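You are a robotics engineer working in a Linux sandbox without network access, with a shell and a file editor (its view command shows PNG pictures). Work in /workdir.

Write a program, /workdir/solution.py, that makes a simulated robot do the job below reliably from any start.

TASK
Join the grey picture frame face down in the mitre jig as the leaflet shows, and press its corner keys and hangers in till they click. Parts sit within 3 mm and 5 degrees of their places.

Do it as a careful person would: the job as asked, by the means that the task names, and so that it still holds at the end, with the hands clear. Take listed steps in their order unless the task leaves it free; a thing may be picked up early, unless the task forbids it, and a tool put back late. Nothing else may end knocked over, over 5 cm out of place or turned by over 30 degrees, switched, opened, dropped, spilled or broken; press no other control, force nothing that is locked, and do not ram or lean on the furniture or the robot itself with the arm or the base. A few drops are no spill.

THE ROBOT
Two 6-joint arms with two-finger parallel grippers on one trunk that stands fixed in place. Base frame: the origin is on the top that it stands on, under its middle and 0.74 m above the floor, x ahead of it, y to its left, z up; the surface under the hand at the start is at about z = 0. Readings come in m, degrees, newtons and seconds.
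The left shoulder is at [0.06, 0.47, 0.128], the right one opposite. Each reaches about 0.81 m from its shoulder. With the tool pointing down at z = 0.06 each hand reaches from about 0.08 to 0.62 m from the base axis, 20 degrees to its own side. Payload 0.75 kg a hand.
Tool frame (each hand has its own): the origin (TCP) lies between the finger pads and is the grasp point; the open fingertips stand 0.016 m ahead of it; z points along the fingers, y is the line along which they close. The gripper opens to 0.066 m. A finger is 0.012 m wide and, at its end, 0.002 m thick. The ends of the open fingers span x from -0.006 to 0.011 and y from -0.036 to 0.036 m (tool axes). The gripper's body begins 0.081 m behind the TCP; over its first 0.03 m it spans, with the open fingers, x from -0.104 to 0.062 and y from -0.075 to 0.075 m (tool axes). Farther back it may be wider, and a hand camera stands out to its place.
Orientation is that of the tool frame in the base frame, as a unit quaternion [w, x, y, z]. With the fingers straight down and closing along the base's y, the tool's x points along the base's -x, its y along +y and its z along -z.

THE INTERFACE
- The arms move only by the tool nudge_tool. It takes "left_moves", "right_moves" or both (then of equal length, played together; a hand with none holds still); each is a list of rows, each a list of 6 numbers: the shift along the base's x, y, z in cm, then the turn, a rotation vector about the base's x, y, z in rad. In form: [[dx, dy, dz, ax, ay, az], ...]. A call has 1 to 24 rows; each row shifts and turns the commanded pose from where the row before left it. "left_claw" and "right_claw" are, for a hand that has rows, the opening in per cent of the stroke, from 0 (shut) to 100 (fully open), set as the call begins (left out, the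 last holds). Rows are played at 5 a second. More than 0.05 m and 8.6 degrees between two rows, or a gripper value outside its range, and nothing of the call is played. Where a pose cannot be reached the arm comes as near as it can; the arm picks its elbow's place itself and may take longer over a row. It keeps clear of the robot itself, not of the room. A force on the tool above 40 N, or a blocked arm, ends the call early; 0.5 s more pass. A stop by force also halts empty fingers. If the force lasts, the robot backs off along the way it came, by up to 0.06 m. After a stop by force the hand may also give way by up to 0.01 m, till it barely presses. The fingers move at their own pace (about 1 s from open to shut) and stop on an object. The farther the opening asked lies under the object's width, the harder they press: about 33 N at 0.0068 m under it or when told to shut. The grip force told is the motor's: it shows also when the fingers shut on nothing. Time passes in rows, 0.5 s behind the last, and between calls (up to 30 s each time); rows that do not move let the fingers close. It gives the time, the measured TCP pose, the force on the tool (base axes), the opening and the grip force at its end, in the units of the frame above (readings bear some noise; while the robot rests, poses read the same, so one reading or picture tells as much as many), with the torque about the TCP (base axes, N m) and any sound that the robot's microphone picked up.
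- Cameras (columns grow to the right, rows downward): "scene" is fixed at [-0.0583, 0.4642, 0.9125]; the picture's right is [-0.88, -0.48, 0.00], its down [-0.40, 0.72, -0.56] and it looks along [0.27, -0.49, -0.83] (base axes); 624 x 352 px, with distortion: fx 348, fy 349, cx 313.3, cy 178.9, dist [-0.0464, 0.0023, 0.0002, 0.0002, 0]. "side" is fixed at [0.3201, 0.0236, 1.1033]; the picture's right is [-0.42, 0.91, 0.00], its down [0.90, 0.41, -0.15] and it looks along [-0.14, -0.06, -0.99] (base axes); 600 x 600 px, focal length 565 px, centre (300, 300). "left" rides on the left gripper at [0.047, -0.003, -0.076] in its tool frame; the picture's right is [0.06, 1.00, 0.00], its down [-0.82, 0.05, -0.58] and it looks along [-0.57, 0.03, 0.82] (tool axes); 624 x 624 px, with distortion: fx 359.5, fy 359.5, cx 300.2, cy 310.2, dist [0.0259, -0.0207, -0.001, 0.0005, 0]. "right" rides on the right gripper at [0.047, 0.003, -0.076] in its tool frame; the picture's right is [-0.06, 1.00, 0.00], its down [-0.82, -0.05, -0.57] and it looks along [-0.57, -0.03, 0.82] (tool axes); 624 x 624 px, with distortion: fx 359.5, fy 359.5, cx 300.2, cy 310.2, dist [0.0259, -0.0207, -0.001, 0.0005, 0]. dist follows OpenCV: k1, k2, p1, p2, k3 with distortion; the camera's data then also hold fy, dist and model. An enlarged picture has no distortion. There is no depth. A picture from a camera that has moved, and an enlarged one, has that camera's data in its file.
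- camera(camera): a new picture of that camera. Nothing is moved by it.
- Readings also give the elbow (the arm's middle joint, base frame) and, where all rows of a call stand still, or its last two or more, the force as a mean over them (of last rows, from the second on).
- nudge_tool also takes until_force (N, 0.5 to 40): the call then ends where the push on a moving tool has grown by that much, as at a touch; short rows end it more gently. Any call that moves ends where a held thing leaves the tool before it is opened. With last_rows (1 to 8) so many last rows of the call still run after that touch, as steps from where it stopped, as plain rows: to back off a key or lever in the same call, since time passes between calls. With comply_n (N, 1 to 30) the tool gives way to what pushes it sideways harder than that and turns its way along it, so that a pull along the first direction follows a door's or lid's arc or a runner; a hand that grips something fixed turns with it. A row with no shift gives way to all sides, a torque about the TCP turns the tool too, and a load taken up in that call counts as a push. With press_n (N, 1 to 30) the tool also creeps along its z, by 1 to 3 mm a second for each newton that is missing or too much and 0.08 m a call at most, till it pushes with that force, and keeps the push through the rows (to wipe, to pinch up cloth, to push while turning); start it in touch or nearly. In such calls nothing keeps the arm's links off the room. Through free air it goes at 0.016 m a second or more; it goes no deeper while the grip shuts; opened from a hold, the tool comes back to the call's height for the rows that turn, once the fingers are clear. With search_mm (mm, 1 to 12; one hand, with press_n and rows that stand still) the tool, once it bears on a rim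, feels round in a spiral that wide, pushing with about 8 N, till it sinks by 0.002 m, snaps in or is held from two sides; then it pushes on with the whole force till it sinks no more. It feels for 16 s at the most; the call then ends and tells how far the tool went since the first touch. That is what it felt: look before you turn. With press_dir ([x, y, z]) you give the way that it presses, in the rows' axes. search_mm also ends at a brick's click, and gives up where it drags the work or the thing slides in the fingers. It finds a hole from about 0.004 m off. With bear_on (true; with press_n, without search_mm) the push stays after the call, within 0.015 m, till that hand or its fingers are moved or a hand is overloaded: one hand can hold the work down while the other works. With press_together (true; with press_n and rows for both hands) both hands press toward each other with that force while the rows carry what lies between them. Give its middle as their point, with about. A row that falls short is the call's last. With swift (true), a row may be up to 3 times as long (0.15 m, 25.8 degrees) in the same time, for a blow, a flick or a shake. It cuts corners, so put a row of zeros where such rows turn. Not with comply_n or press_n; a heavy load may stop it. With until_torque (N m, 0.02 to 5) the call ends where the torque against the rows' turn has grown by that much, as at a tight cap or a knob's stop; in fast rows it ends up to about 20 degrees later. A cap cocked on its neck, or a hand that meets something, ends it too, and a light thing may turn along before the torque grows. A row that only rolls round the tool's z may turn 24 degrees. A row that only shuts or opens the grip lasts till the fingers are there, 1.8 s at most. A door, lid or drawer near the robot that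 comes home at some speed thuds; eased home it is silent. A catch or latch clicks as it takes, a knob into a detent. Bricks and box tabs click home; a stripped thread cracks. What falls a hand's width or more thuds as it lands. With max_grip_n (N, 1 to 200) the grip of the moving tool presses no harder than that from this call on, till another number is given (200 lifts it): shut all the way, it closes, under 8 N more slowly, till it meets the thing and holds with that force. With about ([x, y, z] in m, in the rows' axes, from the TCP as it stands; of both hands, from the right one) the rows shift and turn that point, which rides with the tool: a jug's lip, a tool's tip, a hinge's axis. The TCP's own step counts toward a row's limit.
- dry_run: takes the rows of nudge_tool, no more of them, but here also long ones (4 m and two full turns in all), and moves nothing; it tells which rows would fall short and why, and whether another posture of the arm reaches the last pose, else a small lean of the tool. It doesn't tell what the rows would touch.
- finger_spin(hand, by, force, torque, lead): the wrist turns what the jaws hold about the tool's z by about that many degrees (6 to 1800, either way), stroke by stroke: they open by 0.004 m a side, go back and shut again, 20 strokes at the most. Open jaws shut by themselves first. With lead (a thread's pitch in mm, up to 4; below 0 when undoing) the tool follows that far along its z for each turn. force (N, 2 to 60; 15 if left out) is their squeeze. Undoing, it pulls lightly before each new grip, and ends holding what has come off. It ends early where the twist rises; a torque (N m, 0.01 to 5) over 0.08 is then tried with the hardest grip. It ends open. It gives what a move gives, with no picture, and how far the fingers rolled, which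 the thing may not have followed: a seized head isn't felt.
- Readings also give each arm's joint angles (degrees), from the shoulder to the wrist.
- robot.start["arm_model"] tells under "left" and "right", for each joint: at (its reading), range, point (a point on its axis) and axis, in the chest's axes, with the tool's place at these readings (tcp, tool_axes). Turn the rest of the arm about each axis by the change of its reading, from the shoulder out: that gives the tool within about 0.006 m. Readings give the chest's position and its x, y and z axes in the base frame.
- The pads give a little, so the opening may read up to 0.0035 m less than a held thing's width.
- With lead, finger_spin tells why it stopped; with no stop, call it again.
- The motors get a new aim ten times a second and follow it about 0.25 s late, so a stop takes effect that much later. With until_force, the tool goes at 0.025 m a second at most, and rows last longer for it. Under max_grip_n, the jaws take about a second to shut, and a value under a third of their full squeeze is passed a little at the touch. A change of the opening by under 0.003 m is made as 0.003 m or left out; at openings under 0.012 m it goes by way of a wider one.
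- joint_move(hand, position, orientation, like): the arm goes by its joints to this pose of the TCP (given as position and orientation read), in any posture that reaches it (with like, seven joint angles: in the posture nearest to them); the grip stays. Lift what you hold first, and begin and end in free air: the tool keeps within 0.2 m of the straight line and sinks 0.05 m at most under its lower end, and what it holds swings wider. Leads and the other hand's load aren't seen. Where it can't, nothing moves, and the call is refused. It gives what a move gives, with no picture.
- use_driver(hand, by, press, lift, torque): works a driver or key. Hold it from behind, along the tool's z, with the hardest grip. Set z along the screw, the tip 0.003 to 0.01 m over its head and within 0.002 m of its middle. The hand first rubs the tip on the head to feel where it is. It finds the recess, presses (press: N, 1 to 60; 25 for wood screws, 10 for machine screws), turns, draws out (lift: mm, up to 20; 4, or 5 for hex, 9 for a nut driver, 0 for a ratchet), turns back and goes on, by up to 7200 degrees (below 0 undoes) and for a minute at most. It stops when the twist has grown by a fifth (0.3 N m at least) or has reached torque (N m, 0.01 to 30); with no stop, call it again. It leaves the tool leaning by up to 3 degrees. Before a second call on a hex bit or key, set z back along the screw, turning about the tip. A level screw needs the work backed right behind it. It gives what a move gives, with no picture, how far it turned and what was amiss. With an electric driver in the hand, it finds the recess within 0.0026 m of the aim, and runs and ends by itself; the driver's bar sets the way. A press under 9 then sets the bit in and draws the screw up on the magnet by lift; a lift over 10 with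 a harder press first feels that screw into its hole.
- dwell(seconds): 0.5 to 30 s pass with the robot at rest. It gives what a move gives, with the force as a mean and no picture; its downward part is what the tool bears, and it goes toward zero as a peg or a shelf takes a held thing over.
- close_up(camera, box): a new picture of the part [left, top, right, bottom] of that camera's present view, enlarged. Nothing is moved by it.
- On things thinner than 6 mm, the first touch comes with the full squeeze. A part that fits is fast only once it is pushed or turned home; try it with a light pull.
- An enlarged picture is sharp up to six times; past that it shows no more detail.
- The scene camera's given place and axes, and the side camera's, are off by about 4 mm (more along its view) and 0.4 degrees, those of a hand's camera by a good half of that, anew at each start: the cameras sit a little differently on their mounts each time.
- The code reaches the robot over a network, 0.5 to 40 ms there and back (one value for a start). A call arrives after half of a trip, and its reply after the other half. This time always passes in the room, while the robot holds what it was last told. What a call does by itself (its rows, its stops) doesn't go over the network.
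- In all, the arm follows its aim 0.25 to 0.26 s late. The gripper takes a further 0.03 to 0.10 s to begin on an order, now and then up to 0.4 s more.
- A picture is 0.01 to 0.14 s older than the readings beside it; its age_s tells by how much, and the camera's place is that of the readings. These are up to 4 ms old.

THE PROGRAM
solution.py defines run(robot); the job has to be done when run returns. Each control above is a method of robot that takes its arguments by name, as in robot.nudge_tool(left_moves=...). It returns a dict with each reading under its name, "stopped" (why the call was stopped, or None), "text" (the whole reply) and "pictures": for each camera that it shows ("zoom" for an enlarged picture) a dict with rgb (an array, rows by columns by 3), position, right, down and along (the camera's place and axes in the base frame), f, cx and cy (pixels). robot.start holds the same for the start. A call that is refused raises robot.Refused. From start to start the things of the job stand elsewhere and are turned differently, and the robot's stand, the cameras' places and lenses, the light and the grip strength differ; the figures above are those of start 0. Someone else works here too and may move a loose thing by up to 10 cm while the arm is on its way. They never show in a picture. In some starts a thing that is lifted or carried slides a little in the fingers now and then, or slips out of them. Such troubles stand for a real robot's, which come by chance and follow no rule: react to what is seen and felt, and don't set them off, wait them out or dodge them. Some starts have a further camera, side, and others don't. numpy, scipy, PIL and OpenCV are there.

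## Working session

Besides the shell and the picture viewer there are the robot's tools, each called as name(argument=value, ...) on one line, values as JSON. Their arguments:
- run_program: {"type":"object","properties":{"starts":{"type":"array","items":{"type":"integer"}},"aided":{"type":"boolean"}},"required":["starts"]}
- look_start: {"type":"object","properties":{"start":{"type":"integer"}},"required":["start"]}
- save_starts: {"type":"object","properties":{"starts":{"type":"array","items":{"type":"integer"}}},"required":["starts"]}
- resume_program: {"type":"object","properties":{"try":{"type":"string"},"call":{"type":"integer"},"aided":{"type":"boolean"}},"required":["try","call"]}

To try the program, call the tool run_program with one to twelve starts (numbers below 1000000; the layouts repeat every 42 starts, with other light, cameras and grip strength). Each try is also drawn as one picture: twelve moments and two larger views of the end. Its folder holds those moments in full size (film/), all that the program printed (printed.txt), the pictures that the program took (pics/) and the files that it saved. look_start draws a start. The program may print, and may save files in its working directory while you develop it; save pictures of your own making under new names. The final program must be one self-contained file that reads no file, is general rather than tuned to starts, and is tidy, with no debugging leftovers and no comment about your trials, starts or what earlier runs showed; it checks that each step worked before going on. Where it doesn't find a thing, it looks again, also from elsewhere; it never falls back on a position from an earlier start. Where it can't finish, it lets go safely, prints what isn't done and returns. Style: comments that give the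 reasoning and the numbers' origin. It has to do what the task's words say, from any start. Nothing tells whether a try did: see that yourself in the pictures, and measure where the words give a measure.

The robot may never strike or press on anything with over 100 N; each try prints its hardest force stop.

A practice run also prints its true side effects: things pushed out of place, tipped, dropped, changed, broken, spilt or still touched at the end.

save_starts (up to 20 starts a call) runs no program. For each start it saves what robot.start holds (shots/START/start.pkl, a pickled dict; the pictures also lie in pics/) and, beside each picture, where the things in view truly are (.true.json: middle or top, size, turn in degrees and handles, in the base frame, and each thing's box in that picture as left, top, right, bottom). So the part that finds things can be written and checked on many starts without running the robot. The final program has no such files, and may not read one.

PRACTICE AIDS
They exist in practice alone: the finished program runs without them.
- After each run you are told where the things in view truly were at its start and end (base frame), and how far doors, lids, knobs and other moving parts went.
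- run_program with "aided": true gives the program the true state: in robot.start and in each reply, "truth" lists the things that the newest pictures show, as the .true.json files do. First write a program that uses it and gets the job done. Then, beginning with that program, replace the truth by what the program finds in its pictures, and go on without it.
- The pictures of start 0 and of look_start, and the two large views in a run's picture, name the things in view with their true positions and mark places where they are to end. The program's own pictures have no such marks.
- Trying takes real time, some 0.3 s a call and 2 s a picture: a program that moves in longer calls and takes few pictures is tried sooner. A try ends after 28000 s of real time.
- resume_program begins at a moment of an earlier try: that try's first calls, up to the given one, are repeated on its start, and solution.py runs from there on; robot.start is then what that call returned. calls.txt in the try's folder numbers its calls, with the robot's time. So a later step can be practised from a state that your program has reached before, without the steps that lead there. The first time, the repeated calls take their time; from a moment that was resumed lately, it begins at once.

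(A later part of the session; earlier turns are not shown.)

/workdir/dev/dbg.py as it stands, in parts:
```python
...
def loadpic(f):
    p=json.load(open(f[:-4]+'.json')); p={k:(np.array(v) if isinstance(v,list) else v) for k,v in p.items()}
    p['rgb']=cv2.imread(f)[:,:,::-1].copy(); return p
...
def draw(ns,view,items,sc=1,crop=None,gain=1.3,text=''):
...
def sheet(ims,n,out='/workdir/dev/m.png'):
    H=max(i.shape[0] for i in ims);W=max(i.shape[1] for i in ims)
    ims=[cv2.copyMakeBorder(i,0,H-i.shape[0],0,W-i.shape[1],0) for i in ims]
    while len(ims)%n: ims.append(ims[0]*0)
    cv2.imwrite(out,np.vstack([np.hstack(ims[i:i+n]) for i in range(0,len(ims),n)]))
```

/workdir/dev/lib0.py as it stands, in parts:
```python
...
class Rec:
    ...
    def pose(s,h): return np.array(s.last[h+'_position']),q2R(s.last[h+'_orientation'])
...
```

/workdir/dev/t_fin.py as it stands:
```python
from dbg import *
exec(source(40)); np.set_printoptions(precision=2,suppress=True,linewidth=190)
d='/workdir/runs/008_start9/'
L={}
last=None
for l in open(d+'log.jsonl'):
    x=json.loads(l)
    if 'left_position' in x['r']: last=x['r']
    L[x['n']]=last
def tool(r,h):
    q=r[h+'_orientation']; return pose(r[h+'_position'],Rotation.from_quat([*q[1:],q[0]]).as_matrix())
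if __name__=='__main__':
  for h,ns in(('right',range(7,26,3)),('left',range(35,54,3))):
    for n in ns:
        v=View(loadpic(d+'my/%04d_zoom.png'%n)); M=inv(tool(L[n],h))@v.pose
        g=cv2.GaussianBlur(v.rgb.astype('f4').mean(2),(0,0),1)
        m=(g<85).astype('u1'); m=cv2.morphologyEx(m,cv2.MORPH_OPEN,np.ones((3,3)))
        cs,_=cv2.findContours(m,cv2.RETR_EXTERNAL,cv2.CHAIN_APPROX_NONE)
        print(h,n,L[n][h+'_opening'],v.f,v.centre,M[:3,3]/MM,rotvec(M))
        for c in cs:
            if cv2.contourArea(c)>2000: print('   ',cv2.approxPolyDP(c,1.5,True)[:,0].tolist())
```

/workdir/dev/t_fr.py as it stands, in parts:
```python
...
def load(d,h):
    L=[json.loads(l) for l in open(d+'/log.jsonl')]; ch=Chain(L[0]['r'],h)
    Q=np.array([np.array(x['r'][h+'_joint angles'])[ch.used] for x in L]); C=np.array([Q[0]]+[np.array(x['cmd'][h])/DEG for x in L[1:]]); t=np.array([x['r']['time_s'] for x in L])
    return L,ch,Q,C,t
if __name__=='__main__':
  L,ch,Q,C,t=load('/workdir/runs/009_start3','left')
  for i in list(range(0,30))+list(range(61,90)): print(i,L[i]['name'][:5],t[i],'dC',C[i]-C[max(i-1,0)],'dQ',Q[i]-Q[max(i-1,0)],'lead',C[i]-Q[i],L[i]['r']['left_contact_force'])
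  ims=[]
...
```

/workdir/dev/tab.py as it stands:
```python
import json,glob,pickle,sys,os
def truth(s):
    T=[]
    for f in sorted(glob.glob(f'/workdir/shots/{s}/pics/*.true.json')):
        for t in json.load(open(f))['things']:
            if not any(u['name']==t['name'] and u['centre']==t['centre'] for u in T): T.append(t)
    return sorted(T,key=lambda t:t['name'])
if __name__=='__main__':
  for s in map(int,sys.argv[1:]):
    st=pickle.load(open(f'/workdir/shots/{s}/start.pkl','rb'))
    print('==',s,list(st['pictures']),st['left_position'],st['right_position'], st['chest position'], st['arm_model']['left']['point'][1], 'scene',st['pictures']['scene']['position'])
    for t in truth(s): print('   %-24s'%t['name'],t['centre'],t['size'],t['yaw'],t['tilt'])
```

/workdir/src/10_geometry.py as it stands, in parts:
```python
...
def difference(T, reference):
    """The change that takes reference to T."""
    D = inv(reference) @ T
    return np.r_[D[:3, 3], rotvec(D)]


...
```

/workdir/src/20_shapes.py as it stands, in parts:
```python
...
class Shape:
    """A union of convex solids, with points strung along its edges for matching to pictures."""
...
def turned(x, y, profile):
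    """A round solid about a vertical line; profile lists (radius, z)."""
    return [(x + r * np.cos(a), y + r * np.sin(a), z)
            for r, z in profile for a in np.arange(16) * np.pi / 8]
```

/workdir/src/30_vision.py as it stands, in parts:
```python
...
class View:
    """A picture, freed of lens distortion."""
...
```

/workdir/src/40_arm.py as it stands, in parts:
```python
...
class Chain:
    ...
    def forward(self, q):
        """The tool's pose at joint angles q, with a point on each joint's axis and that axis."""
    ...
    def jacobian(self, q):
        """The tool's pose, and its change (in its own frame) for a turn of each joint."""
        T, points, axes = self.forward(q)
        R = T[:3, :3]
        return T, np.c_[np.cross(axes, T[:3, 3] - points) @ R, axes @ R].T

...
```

View /workdir/dev/m.png

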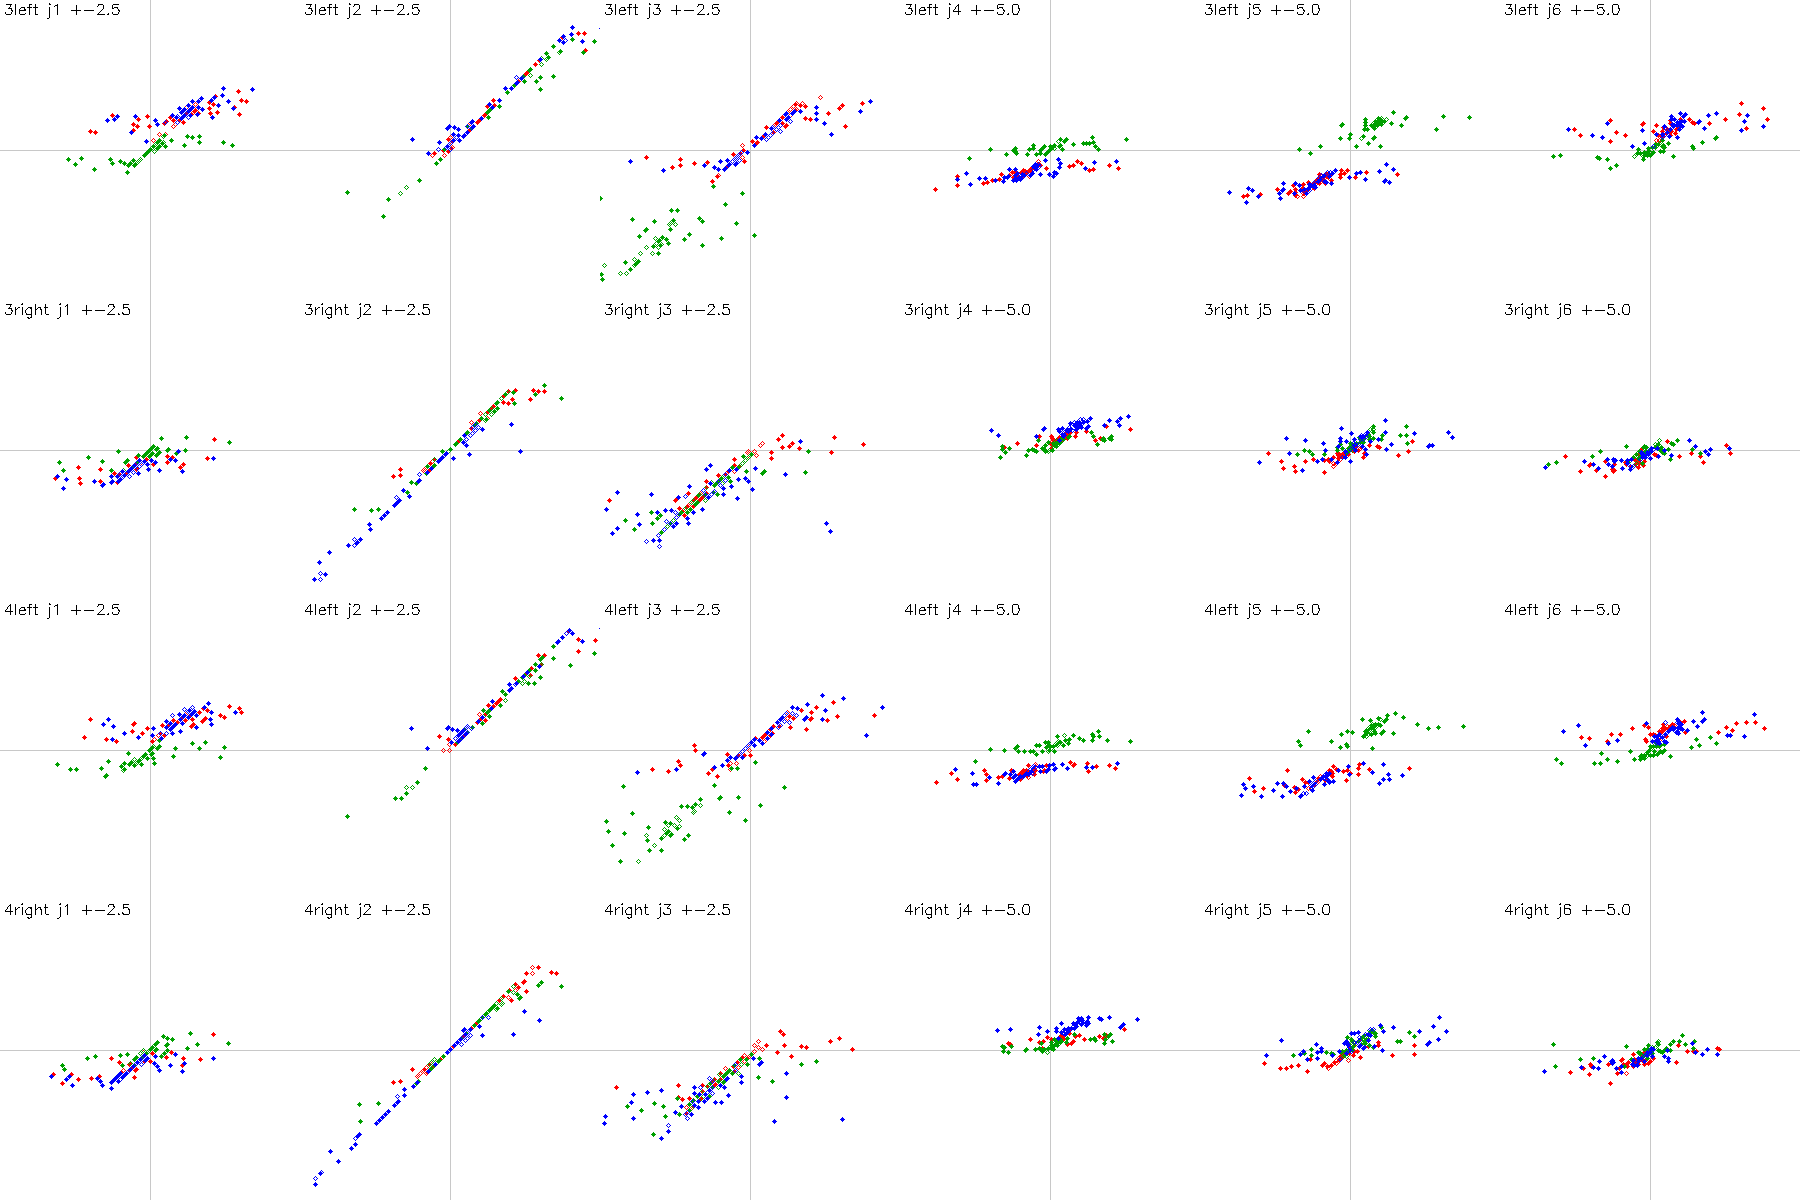

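```bash
cd /workdir/dev; cat > t_fr2.py <<'E'
from t_fr import *
from t_fin import tool
def tau(ch,r,h):
    q=np.array(r[h+'_joint angles'])[ch.used]*DEG; T,J=ch.jacobian(q); R=T[:3,:3]
    return -J.T@np.r_[R.T@r[h+'_contact_force'],R.T@r[h+'_ft_torque']]
if __name__=='__main__':
  ims=[]
  for d in('3','4'):
    for h in('left','right'):
        L,ch,Q,C,t=load('/workdir/runs/009_start'+d,h)
        TAU=np.array([tau(ch,x['r'],h) for x in L])
        E=np.array([difference(tool(x['r'],h),ch.forward(q*DEG)[0]) for x,q in zip(L,Q)])*np.r_[[1e3]*3,[1/DEG]*3]
        for k in range(3): print(d,h,'FK err',E[1+62*k:63+62*k].mean(0),E[1+62*k:63+62*k].std(0))
        if d=='3' and h=='left':
            for i in list(range(1,30))+list(range(63,90)): print(i,L[i]['name'][:5],t[i],'dQ',Q[i]-Q[i-1],'lead',C[i]-Q[i],'tau',TAU[i])
        for j in range(6):
            im=np.full((300,300,3),255,'u1'); sc=60; st=[40,12,20,150,150,300][j]
            cv2.line(im,(150,0),(150,300),(200,200,200));cv2.line(im,(0,150),(300,150),(200,200,200))
            for i in range(2,len(L)):
                x=C[i,j]-Q[i,j]; y=TAU[i,j]; col=[(0,0,255),(0,160,0),(255,0,0)][min(2,(i-1)//62)]
                cv2.circle(im,(int(150+x*sc),int(150-y*st)),2,col,-1 if L[i]['name']!='dwell' else 1)
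            cv2.putText(im,f'{d}{h} j{j+1} +-{150/st}Nm',(3,14),0,.5,(0,0,0)); ims.append(im)
  sheet(ims,6)
E
python3 t_fr2.py
```

```text
3 left FK err [-0.21  0.01  0.17 -0.01  0.01  0.  ] [0.22 0.2  0.23 0.05 0.06 0.06]
3 left FK err [-0.23  0.02  0.12  0.01 -0.01  0.  ] [0.3  0.18 0.31 0.06 0.06 0.07]
3 left FK err [-0.27  0.06  0.18 -0.01 -0.01  0.01] [0.21 0.17 0.24 0.06 0.06 0.06]
1 nudge 4.7 dQ [-28.7 -49.8  88.4   0.5 -38.5 -28.8] lead [ 0.06 -0.29  1.18 -0.48 -1.75  0.21] tau [-0.46 -0.1   4.08 -0.27  2.45  0.02]
2 dwell 5.7 dQ [-0.1 -0.2  0.3  0.  -0.2 -0.1] lead [ 0.16 -0.09  0.88 -0.48 -1.55  0.31] tau [-0.25  0.05  4.25 -0.21  2.47 -0.03]
3 dwell 6.7 dQ [0.  0.  0.1 0.  0.  0. ] lead [ 0.16 -0.09  0.78 -0.48 -1.55  0.31] tau [-0.19  0.12  4.01 -0.11  2.27  0.02]
4 dwell 8.2 dQ [ 0.  -0.1  0.   0.   0.   0. ] lead [ 0.16  0.01  0.78 -0.48 -1.55  0.31] tau [-0.27 -0.29  3.18 -0.15  2.02 -0.02]
5 dwell 10.7 dQ [-0.1  0.   0.1  0.   0.   0. ] lead [ 0.26  0.01  0.68 -0.48 -1.55  0.31] tau [ 0.04 -0.27  2.67 -0.02  1.7  -0.06]
6 dwell 16.3 dQ [ 0.  -0.2  0.1  0.  -0.1  0. ] lead [ 0.26  0.21  0.58 -0.48 -1.45  0.31] tau [-0.17 -0.47  1.99 -0.12  1.44 -0.  ]
7 nudge 17.2 dQ [-0.6  0.   0.   2.9 -0.5 -1.1] lead [ 0.55  1.48  0.45 -0.62 -1.3   0.9 ] tau [-0.25  1.    1.79 -0.19  0.27 -0.04]
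8 nudge 18.1 dQ [0.  0.  0.  0.  0.4 0.2] lead [ 0.48  1.48  0.1  -0.78 -0.68  0.7 ] tau [-0.47  0.39 -0.42 -0.26 -0.22  0.04]
9 nudge 19.0 dQ [ 0.   0.   0.  -0.2 -0.3  2.5] lead [ 0.48  1.25  0.1  -0.72 -1.51  0.7 ] tau [ 0.08 -0.93 -2.89  0.12 -1.62  0.02]
10 nudge 19.9 dQ [-1.3  0.  -0.1 -0.2 -0.4 -1.3] lead [ 0.3   1.25  0.38 -0.68 -1.41  0.49] tau [-0.02  0.17  0.42 -0.14 -0.12 -0.06]
11 nudge 20.9 dQ [-0.4  0.   0.2  0.   0.1 -0.3] lead [ 0.4   0.5   0.39 -0.68 -0.8   0.79] tau [-0.    0.19  3.96 -0.24  2.78 -0.05]
12 dwell 21.9 dQ [0. 0. 0. 0. 0. 0.] lead [ 0.4   0.5   0.39 -0.68 -0.8   0.79] tau [ 0.04  0.36  3.32 -0.14  2.17 -0.02]
13 dwell 24.4 dQ [0.  0.  0.1 0.  0.1 0. ] lead [ 0.4   0.5   0.29 -0.68 -0.9   0.79] tau [-0.1  -0.03  2.99 -0.21  2.16  0.  ]
14 nudge 25.3 dQ [-0.6  0.   0.  -2.2 -0.1 -0.3] lead [ 0.33  0.75  0.13 -0.88 -0.94  0.74] tau [-0.24 -0.71  0.07 -0.28  0.76 -0.07]
15 nudge 26.2 dQ [-0.1 -0.1  0.1 -0.7  0.2 -0.1] lead [ 0.5   0.74  0.73 -0.99 -0.92  0.84] tau [-0.08  0.78  3.47 -0.15  2.07 -0.05]
16 nudge 27.2 dQ [0.  0.  0.2 0.  0.  0. ] lead [ 0.5   1.28  0.4  -0.99 -0.79  1.01] tau [ 0.12  0.74  2.81 -0.    1.43 -0.01]
17 nudge 28.1 dQ [ 0.4  0.   0.  -0.4  0.4  2.9] lead [ 0.62  0.73  0.54 -0.73 -1.03  1.01] tau [0.1  0.32 3.16 0.15 1.72 0.06]
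18 nudge 29.0 dQ [0.2 0.  0.1 0.  0.  0.3] lead [ 0.61  0.65  0.44 -0.73 -0.86  0.54] tau [ 0.28 -0.17  1.44  0.1   1.32 -0.01]
19 dwell 30.0 dQ [0. 0. 0. 0. 0. 0.] lead [ 0.61  0.65  0.44 -0.73 -0.86  0.54] tau [ 0.32 -0.07  1.28  0.09  1.14  0.  ]
20 dwell 32.6 dQ [0.  0.  0.  0.  0.1 0. ] lead [ 0.61  0.65  0.44 -0.73 -0.96  0.54] tau [ 0.13 -0.24  0.85  0.06  0.94 -0.  ]
21 nudge 33.5 dQ [ 0.9 -0.1  1.2  1.5  2.4  0. ] lead [ 0.59  0.82  0.38 -0.46 -0.82  0.54] tau [0.3  0.29 3.37 0.38 2.37 0.09]
22 nudge 34.5 dQ [ 0.7  0.   0.1  0.5 -2.  -2.8] lead [ 0.71  1.09  0.28 -0.63 -1.56  0.47] tau [ 0.49 -0.05  1.37  0.39  0.64 -0.02]
23 nudge 35.4 dQ [ 0.3  0.   0.4  0.  -0.4  0.1] lead [ 0.69  1.88  0.52 -0.63 -1.16  0.61] tau [ 0.45  1.19  2.04  0.29  0.49 -0.  ]
24 nudge 36.4 dQ [ 0.   0.  -0.1  0.2  0.6 -1.7] lead [ 0.69  1.27 -0.45 -0.52 -0.78  0.59] tau [ 0.36 -1.44 -2.53  0.37 -0.41 -0.03]
25 nudge 37.4 dQ [ 0.1  0.  -0.1  1.3  0.  -0.1] lead [ 0.59  1.43 -0.53 -0.38 -1.2   0.69] tau [-0.18 -1.57 -3.05  0.12 -1.22  0.02]
26 dwell 38.4 dQ [ 0.   0.  -0.1  0.  -0.1  0. ] lead [ 0.59  1.43 -0.43 -0.38 -1.1   0.69] tau [-0.05 -1.55 -3.14  0.17 -1.21  0.04]
27 dwell 40.9 dQ [ 0.   0.  -0.1  0.1  0.   0.1] lead [ 0.59  1.43 -0.33 -0.48 -1.1   0.59] tau [-0.29 -1.12 -2.67  0.06 -0.99  0.03]
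28 nudge 41.8 dQ [-1.2  0.   0.   1.2 -1.1 -1.1] lead [ 0.57  1.43  0.47 -0.54 -1.31  0.86] tau [-0.44  1.15  2.47 -0.36  0.63  0.  ]
29 nudge 42.8 dQ [ 0.   0.   0.  -0.2 -0.6  0. ] lead [ 0.57  1.15  0.47 -0.75 -1.46  0.44] tau [-0.15  0.78  2.67 -0.31  0.92 -0.03]
63 nudge 86.3 dQ [ 35.4  46.7 -70.5  -2.   24.4  36.1] lead [ 0.16  1.83 -2.43  0.04  1.22  0.01] tau [-0.24 -3.59 -6.6  -0.08 -4.64  0.02]
64 dwell 87.3 dQ [ 0.1  0.2 -0.5  0.   0.2  0.1] lead [ 0.06  1.63 -1.93  0.04  1.02 -0.09] tau [ 0.46 -2.61 -5.97  0.19 -4.59 -0.  ]
65 dwell 88.4 dQ [0.  0.1 0.  0.  0.  0. ] lead [ 0.06  1.53 -1.93  0.04  1.02 -0.09] tau [ 0.   -2.54 -5.76  0.03 -4.44  0.03]
66 dwell 89.9 dQ [ 0.   0.  -0.1  0.   0.   0. ] lead [ 0.06  1.53 -1.83  0.04  1.02 -0.09] tau [-0.31 -1.61 -4.76 -0.13 -3.92  0.02]
67 dwell 92.4 dQ [ 0.   0.  -0.1  0.   0.1  0. ] lead [ 0.06  1.53 -1.73  0.04  0.92 -0.09] tau [ 0.08 -2.05 -4.31  0.03 -3.24  0.04]
68 dwell 97.9 dQ [ 0.   0.1 -0.1  0.   0.   0. ] lead [ 0.06  1.43 -1.63  0.04  0.92 -0.09] tau [-0.62 -0.97 -2.78 -0.18 -2.3   0.07]
69 nudge 98.8 dQ [ 0.1  0.6  0.  -0.6  0.1  1.3] lead [ 0.06  1.62 -1.46  0.04  0.82  0.13] tau [ 0.62  1.5   0.26  0.15 -0.7   0.05]
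70 nudge 99.8 dQ [ 0.7  0.3 -1.  -0.6  0.4  0.2] lead [ 0.12  1.21 -1.6  -0.14  0.42 -0.07] tau [ 0.59 -1.25 -3.56  0.12 -3.21  0.02]
71 nudge 100.7 dQ [ 0.   0.  -0.4  0.2  0.4  0. ] lead [-0.26  0.95 -1.2   0.35  0.21 -0.07] tau [ 0.23 -3.24 -6.21  0.12 -4.58 -0.05]
72 nudge 101.6 dQ [ 0.   0.  -0.1  0.   0.1  0.1] lead [-0.02  1.08 -1.18  0.35  0.11 -0.17] tau [ 0.38 -2.93 -5.85  0.17 -4.47  0.01]
73 nudge 102.5 dQ [ 0.6  0.   0.   1.4 -1.1 -3. ] lead [ 0.23  1.62 -1.86  0.11  0.81 -0.22] tau [ 0.21 -0.57 -2.93  0.14 -2.97 -0.01]
74 dwell 103.6 dQ [ 0.1  0.   0.   0.  -0.1  0. ] lead [ 0.13  1.62 -1.86  0.11  0.91 -0.22] tau [ 0.46  0.3  -1.39  0.25 -1.86  0.01]
75 dwell 106.1 dQ [ 0.   0.1  0.   0.  -0.1  0. ] lead [ 0.13  1.52 -1.86  0.11  1.01 -0.22] tau [ 0.47  0.46 -1.13  0.24 -1.62 -0.02]
76 nudge 107.0 dQ [ 0.   0.5 -0.8 -0.3 -1.7 -0.3] lead [ 0.05  1.02 -1.16 -0.15  0.03 -0.13] tau [-0.27 -2.45 -6.03 -0.23 -5.28 -0.01]
77 nudge 107.9 dQ [-1.2  0.3 -0.3  1.6 -0.1 -1.1] lead [-0.15  1.15 -1.01  0.01  0.67 -0.32] tau [-0.59  3.01  2.83 -0.24  1.18 -0.05]
78 nudge 108.8 dQ [ 0.2  0.   0.4  0.  -0.1 -0.7] lead [ 0.05  1.03 -1.41  0.15  1.04 -0.6 ] tau [-0.15  2.92  3.24 -0.08  1.76 -0.02]
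79 nudge 109.8 dQ [-0.1  0.   0.4  0.   0.1  0.1] lead [-0.26  1.03 -1.5   0.15  0.94  0.18] tau [-0.54  1.21  0.71 -0.2   0.11  0.04]
80 nudge 110.7 dQ [-0.4  0.   0.2  0.  -0.1  0. ] lead [-0.23  0.63 -1.56 -0.05  1.04 -0.19] tau [ 0.09  2.28  3.68 -0.03  2.49  0.02]
81 dwell 111.7 dQ [0. 0. 0. 0. 0. 0.] lead [-0.23  0.63 -1.56 -0.05  1.04 -0.19] tau [-0.51  0.59  0.92 -0.2   0.61  0.02]
82 dwell 114.2 dQ [0. 0. 0. 0. 0. 0.] lead [-0.23  0.63 -1.56 -0.05  1.04 -0.19] tau [-0.32  0.9   1.18 -0.15  0.71  0.01]
83 nudge 115.2 dQ [ 1.1  0.  -1.2 -0.7  2.2 -0.1] lead [ 0.13  0.36 -1.49  0.03  0.7  -0.09] tau [-0.11 -3.38 -4.81 -0.04 -3.1   0.08]
84 nudge 116.1 dQ [ 0.1  0.  -0.2 -1.3  0.   0. ] lead [ 0.03 -0.16 -1.01 -0.14  0.46  0.09] tau [ 0.23  0.64  1.84 -0.01  1.49  0.02]
85 nudge 117.0 dQ [ 0.   0.   0.5  0.  -0.7  0. ] lead [-0.08 -0.16 -0.91 -0.14  0.39  0.09] tau [ 0.09  2.76  4.97 -0.04  3.61 -0.04]
86 nudge 117.9 dQ [-1.   0.   0.4 -1.1 -0.5  0.4] lead [-0.24 -1.1  -1.18 -0.06  0.51 -0.05] tau [-0.58 -0.76  1.66 -0.24  2.4   0.01]
87 nudge 118.8 dQ [-0.5 -0.2  1.   0.  -0.5  1.8] lead [-0.15 -0.82 -1.48 -0.06  1.01  0.41] tau [-0.27  2.32  6.46 -0.11  5.48  0.03]
88 dwell 119.9 dQ [ 0.  -0.1  0.1  0.   0.   0.1] lead [-0.15 -0.72 -1.58 -0.06  1.01  0.31] tau [-0.66  0.35  4.16 -0.24  4.33  0.04]
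89 dwell 122.4 dQ [ 0.  -0.1 -0.1  0.   0.1  0.1] lead [-0.15 -0.62 -1.48 -0.06  0.91  0.21] tau [ 0.13 -1.36  0.58  0.01  1.58  0.02]
3 right FK err [-0.2   0.09  0.09  0.01 -0.    0.01] [0.2  0.19 0.24 0.06 0.07 0.06]
3 right FK err [-0.2   0.07  0.09  0.01 -0.    0.02] [0.22 0.24 0.28 0.06 0.07 0.07]
3 right FK err [-0.2   0.09  0.1   0.    0.    0.  ] [0.3  0.19 0.35 0.07 0.06 0.07]
4 left FK err [-0.2   0.03  0.1   0.   -0.01 -0.02] [0.21 0.21 0.25 0.06 0.07 0.05]
4 left FK err [-0.17  0.1   0.13 -0.01 -0.01 -0.02] [0.31 0.22 0.35 0.07 0.06 0.06]
4 left FK err [-0.22 -0.01  0.08  0.   -0.01  0.01] [0.22 0.17 0.23 0.06 0.07 0.05]
4 right FK err [-0.17  0.01  0.2  -0.02 -0.    0.  ] [0.21 0.21 0.25 0.06 0.06 0.07]
4 right FK err [-0.16 -0.06  0.24 -0.    0.02  0.01] [0.2  0.22 0.29 0.06 0.07 0.05]
4 right FK err [-0.12 -0.2   0.18  0.    0.01  0.01] [0.28 0.18 0.3  0.06 0.05 0.06]
```

View /workdir/dev/m.png

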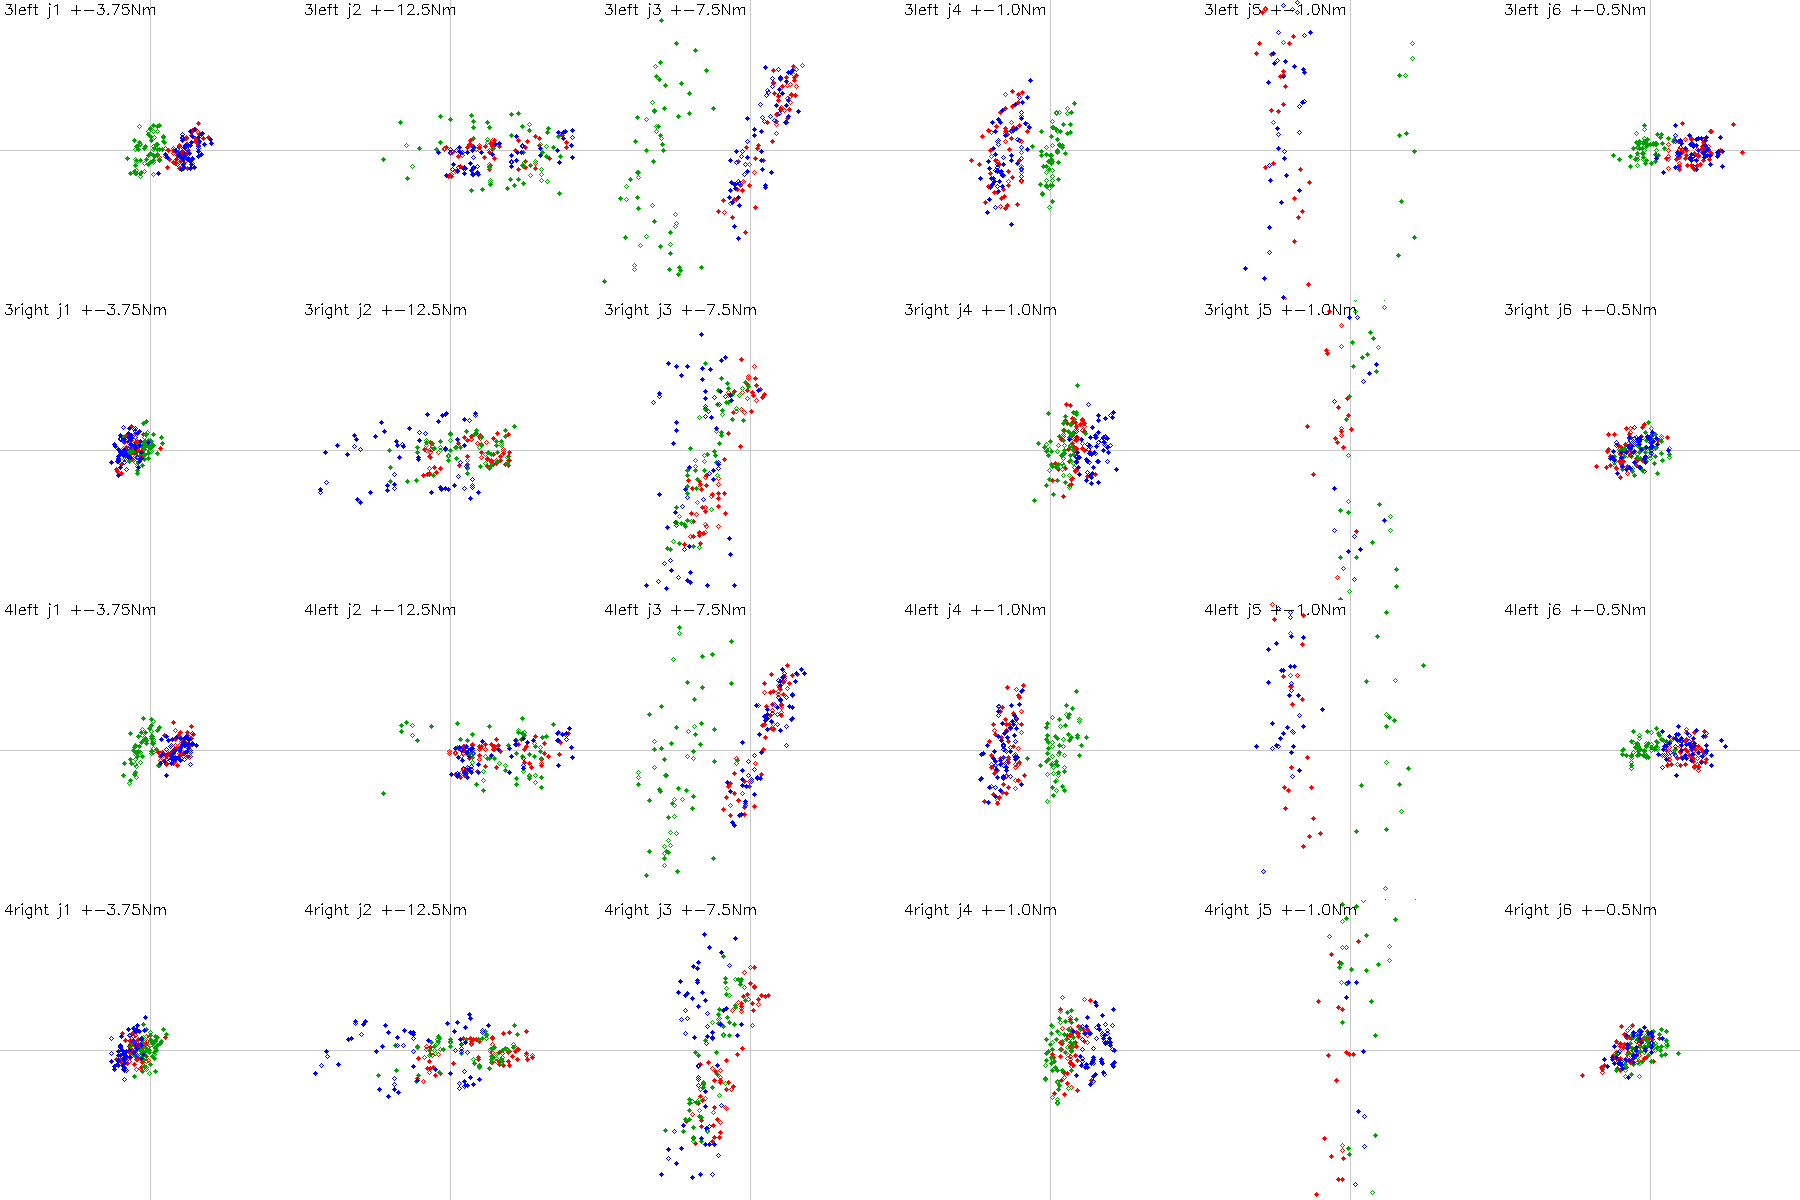

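```bash
cd /workdir/dev; cat > t_obs.py <<'E'
from t_fin import *
import pickle
from tab import truth
st=pickle.load(open('/workdir/shots/0/start.pkl','rb'))
for h in('left','right'): print(h,st['arm_model'][h])
ims=[]
for s in(8,43,2,21):
    st=pickle.load(open(f'/workdir/shots/{s}/start.pkl','rb')); v=View(st['pictures']['side']); t=[x for x in truth(s) if 'leaf' in x['name']][0]; print(s,t['centre'],t['size'],t['yaw'])
    L=pose((*t['centre'][:2],0),rot([0,0,(t['yaw']+90)*DEG]))
    sh=Shape([[(x,y,z) for y in(-210,210) for x,z in((-96,0),(96,265),(96,0))]],6)
    pole=Shape([turned(0,0,[(45,0),(45,35)]),turned(0,0,[(15,0),(15,300)])],6)
    base=Shape([turned(60,y,[(100,0),(100,10)]) for y in(470,-470)]+[turned(60,y,[(55,0),(55,170)]) for y in(470,-470)],6)
    ims.append(draw(globals(),v,[(sh,inv(v.pose)@L),(pole,inv(v.pose)),(base,inv(v.pose))],1.4,gain=1.8))
sheet(ims,2)
d='/workdir/runs/008_start9/'
import t_fin
ims=[]
for n in(66,74,82,62,70,73):
    v=View(loadpic(d+'my/%04d_zoom.png'%n)); T=inv(v.pose)@tool(t_fin.L[n],'right')
    sh=Shape([box((-104,62),(-75,75),(-111,-81)),box((-2,8),(-8,8),(15,16))],4)
    ims.append(draw(globals(),v,[(sh,T)],1,gain=2))
sheet(ims,3,'m2.png')
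E
python3 t_obs.py
```

```text
left {'at': [55.74, 38.89, 0.0, 34.07, -0.01, 107.83, 55.62], 'range': [[-175.0, 175.0], [-104.0, 70.0], [0.0, 0.0], [2.0, 178.0], [-175.0, 175.0], [-105.0, 126.0], [-175.0, 175.0]], 'point': [[0.06, 0.47, -0.048], [0.06, 0.47, 0.0], [0.06, 0.47, 0.0], [0.1921, 0.276, 0.1962], [0.2998, 0.118, 0.2548], [0.3536, 0.0389, 0.2841], [0.3528, 0.0401, 0.1793]], 'axis': [[0.0, 0.0, -1.0], [0.8265, 0.5629, 0.0], [0.0, 0.0, 0.0], [0.8265, 0.5629, 0.0], [-0.5382, 0.7902, -0.293], [0.8265, 0.563, 0.0002], [0.0076, -0.0115, 0.9999]], 'slides': [False, False, False, False, False, False, False], 'tcp': [0.3521, 0.0412, 0.0843], 'tool_axes': [[-1.0, 0.0012, 0.0068], [0.0013, 0.9999, 0.0115], [-0.0068, 0.0115, -0.9999]]}
right {'at': [11.87, 8.81, 0.0, 81.43, 0.16, 90.51, 11.7], 'range': [[-175.0, 175.0], [-104.0, 70.0], [0.0, 0.0], [2.0, 178.0], [-175.0, 175.0], [-105.0, 126.0], [-175.0, 175.0]], 'point': [[0.06, -0.47, -0.048], [0.06, -0.47, 0.0], [0.06, -0.47, 0.0], [0.1625, -0.4484, 0.2874], [0.3583, -0.4073, 0.2865], [0.4561, -0.3867, 0.2861], [0.4547, -0.3867, 0.1814]], 'axis': [[0.0, 0.0, 1.0], [-0.2057, 0.9786, 0.0], [0.0, 0.0, 0.0], [-0.2057, 0.9786, 0.0], [0.9786, 0.2057, -0.0042], [-0.2057, 0.9786, 0.0029], [-0.0134, 0.0001, -0.9999]], 'slides': [False, False, False, False, False, False, False], 'tcp': [0.4535, -0.3867, 0.0864], 'tool_axes': [[-0.9999, -0.0022, 0.0126], [-0.0022, 1.0, 0.0001], [-0.0126, 0.0001, -0.9999]]}
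8 [0.579, -0.052, 0.133] [0.42, 0.193, 0.265] -89.0
43 [0.563, 0.024, 0.133] [0.42, 0.193, 0.265] -87.0
2 [0.581, 0.072, 0.133] [0.42, 0.193, 0.265] -89.0
21 [0.562, -0.066, 0.133] [0.42, 0.193, 0.265] -88.0
```

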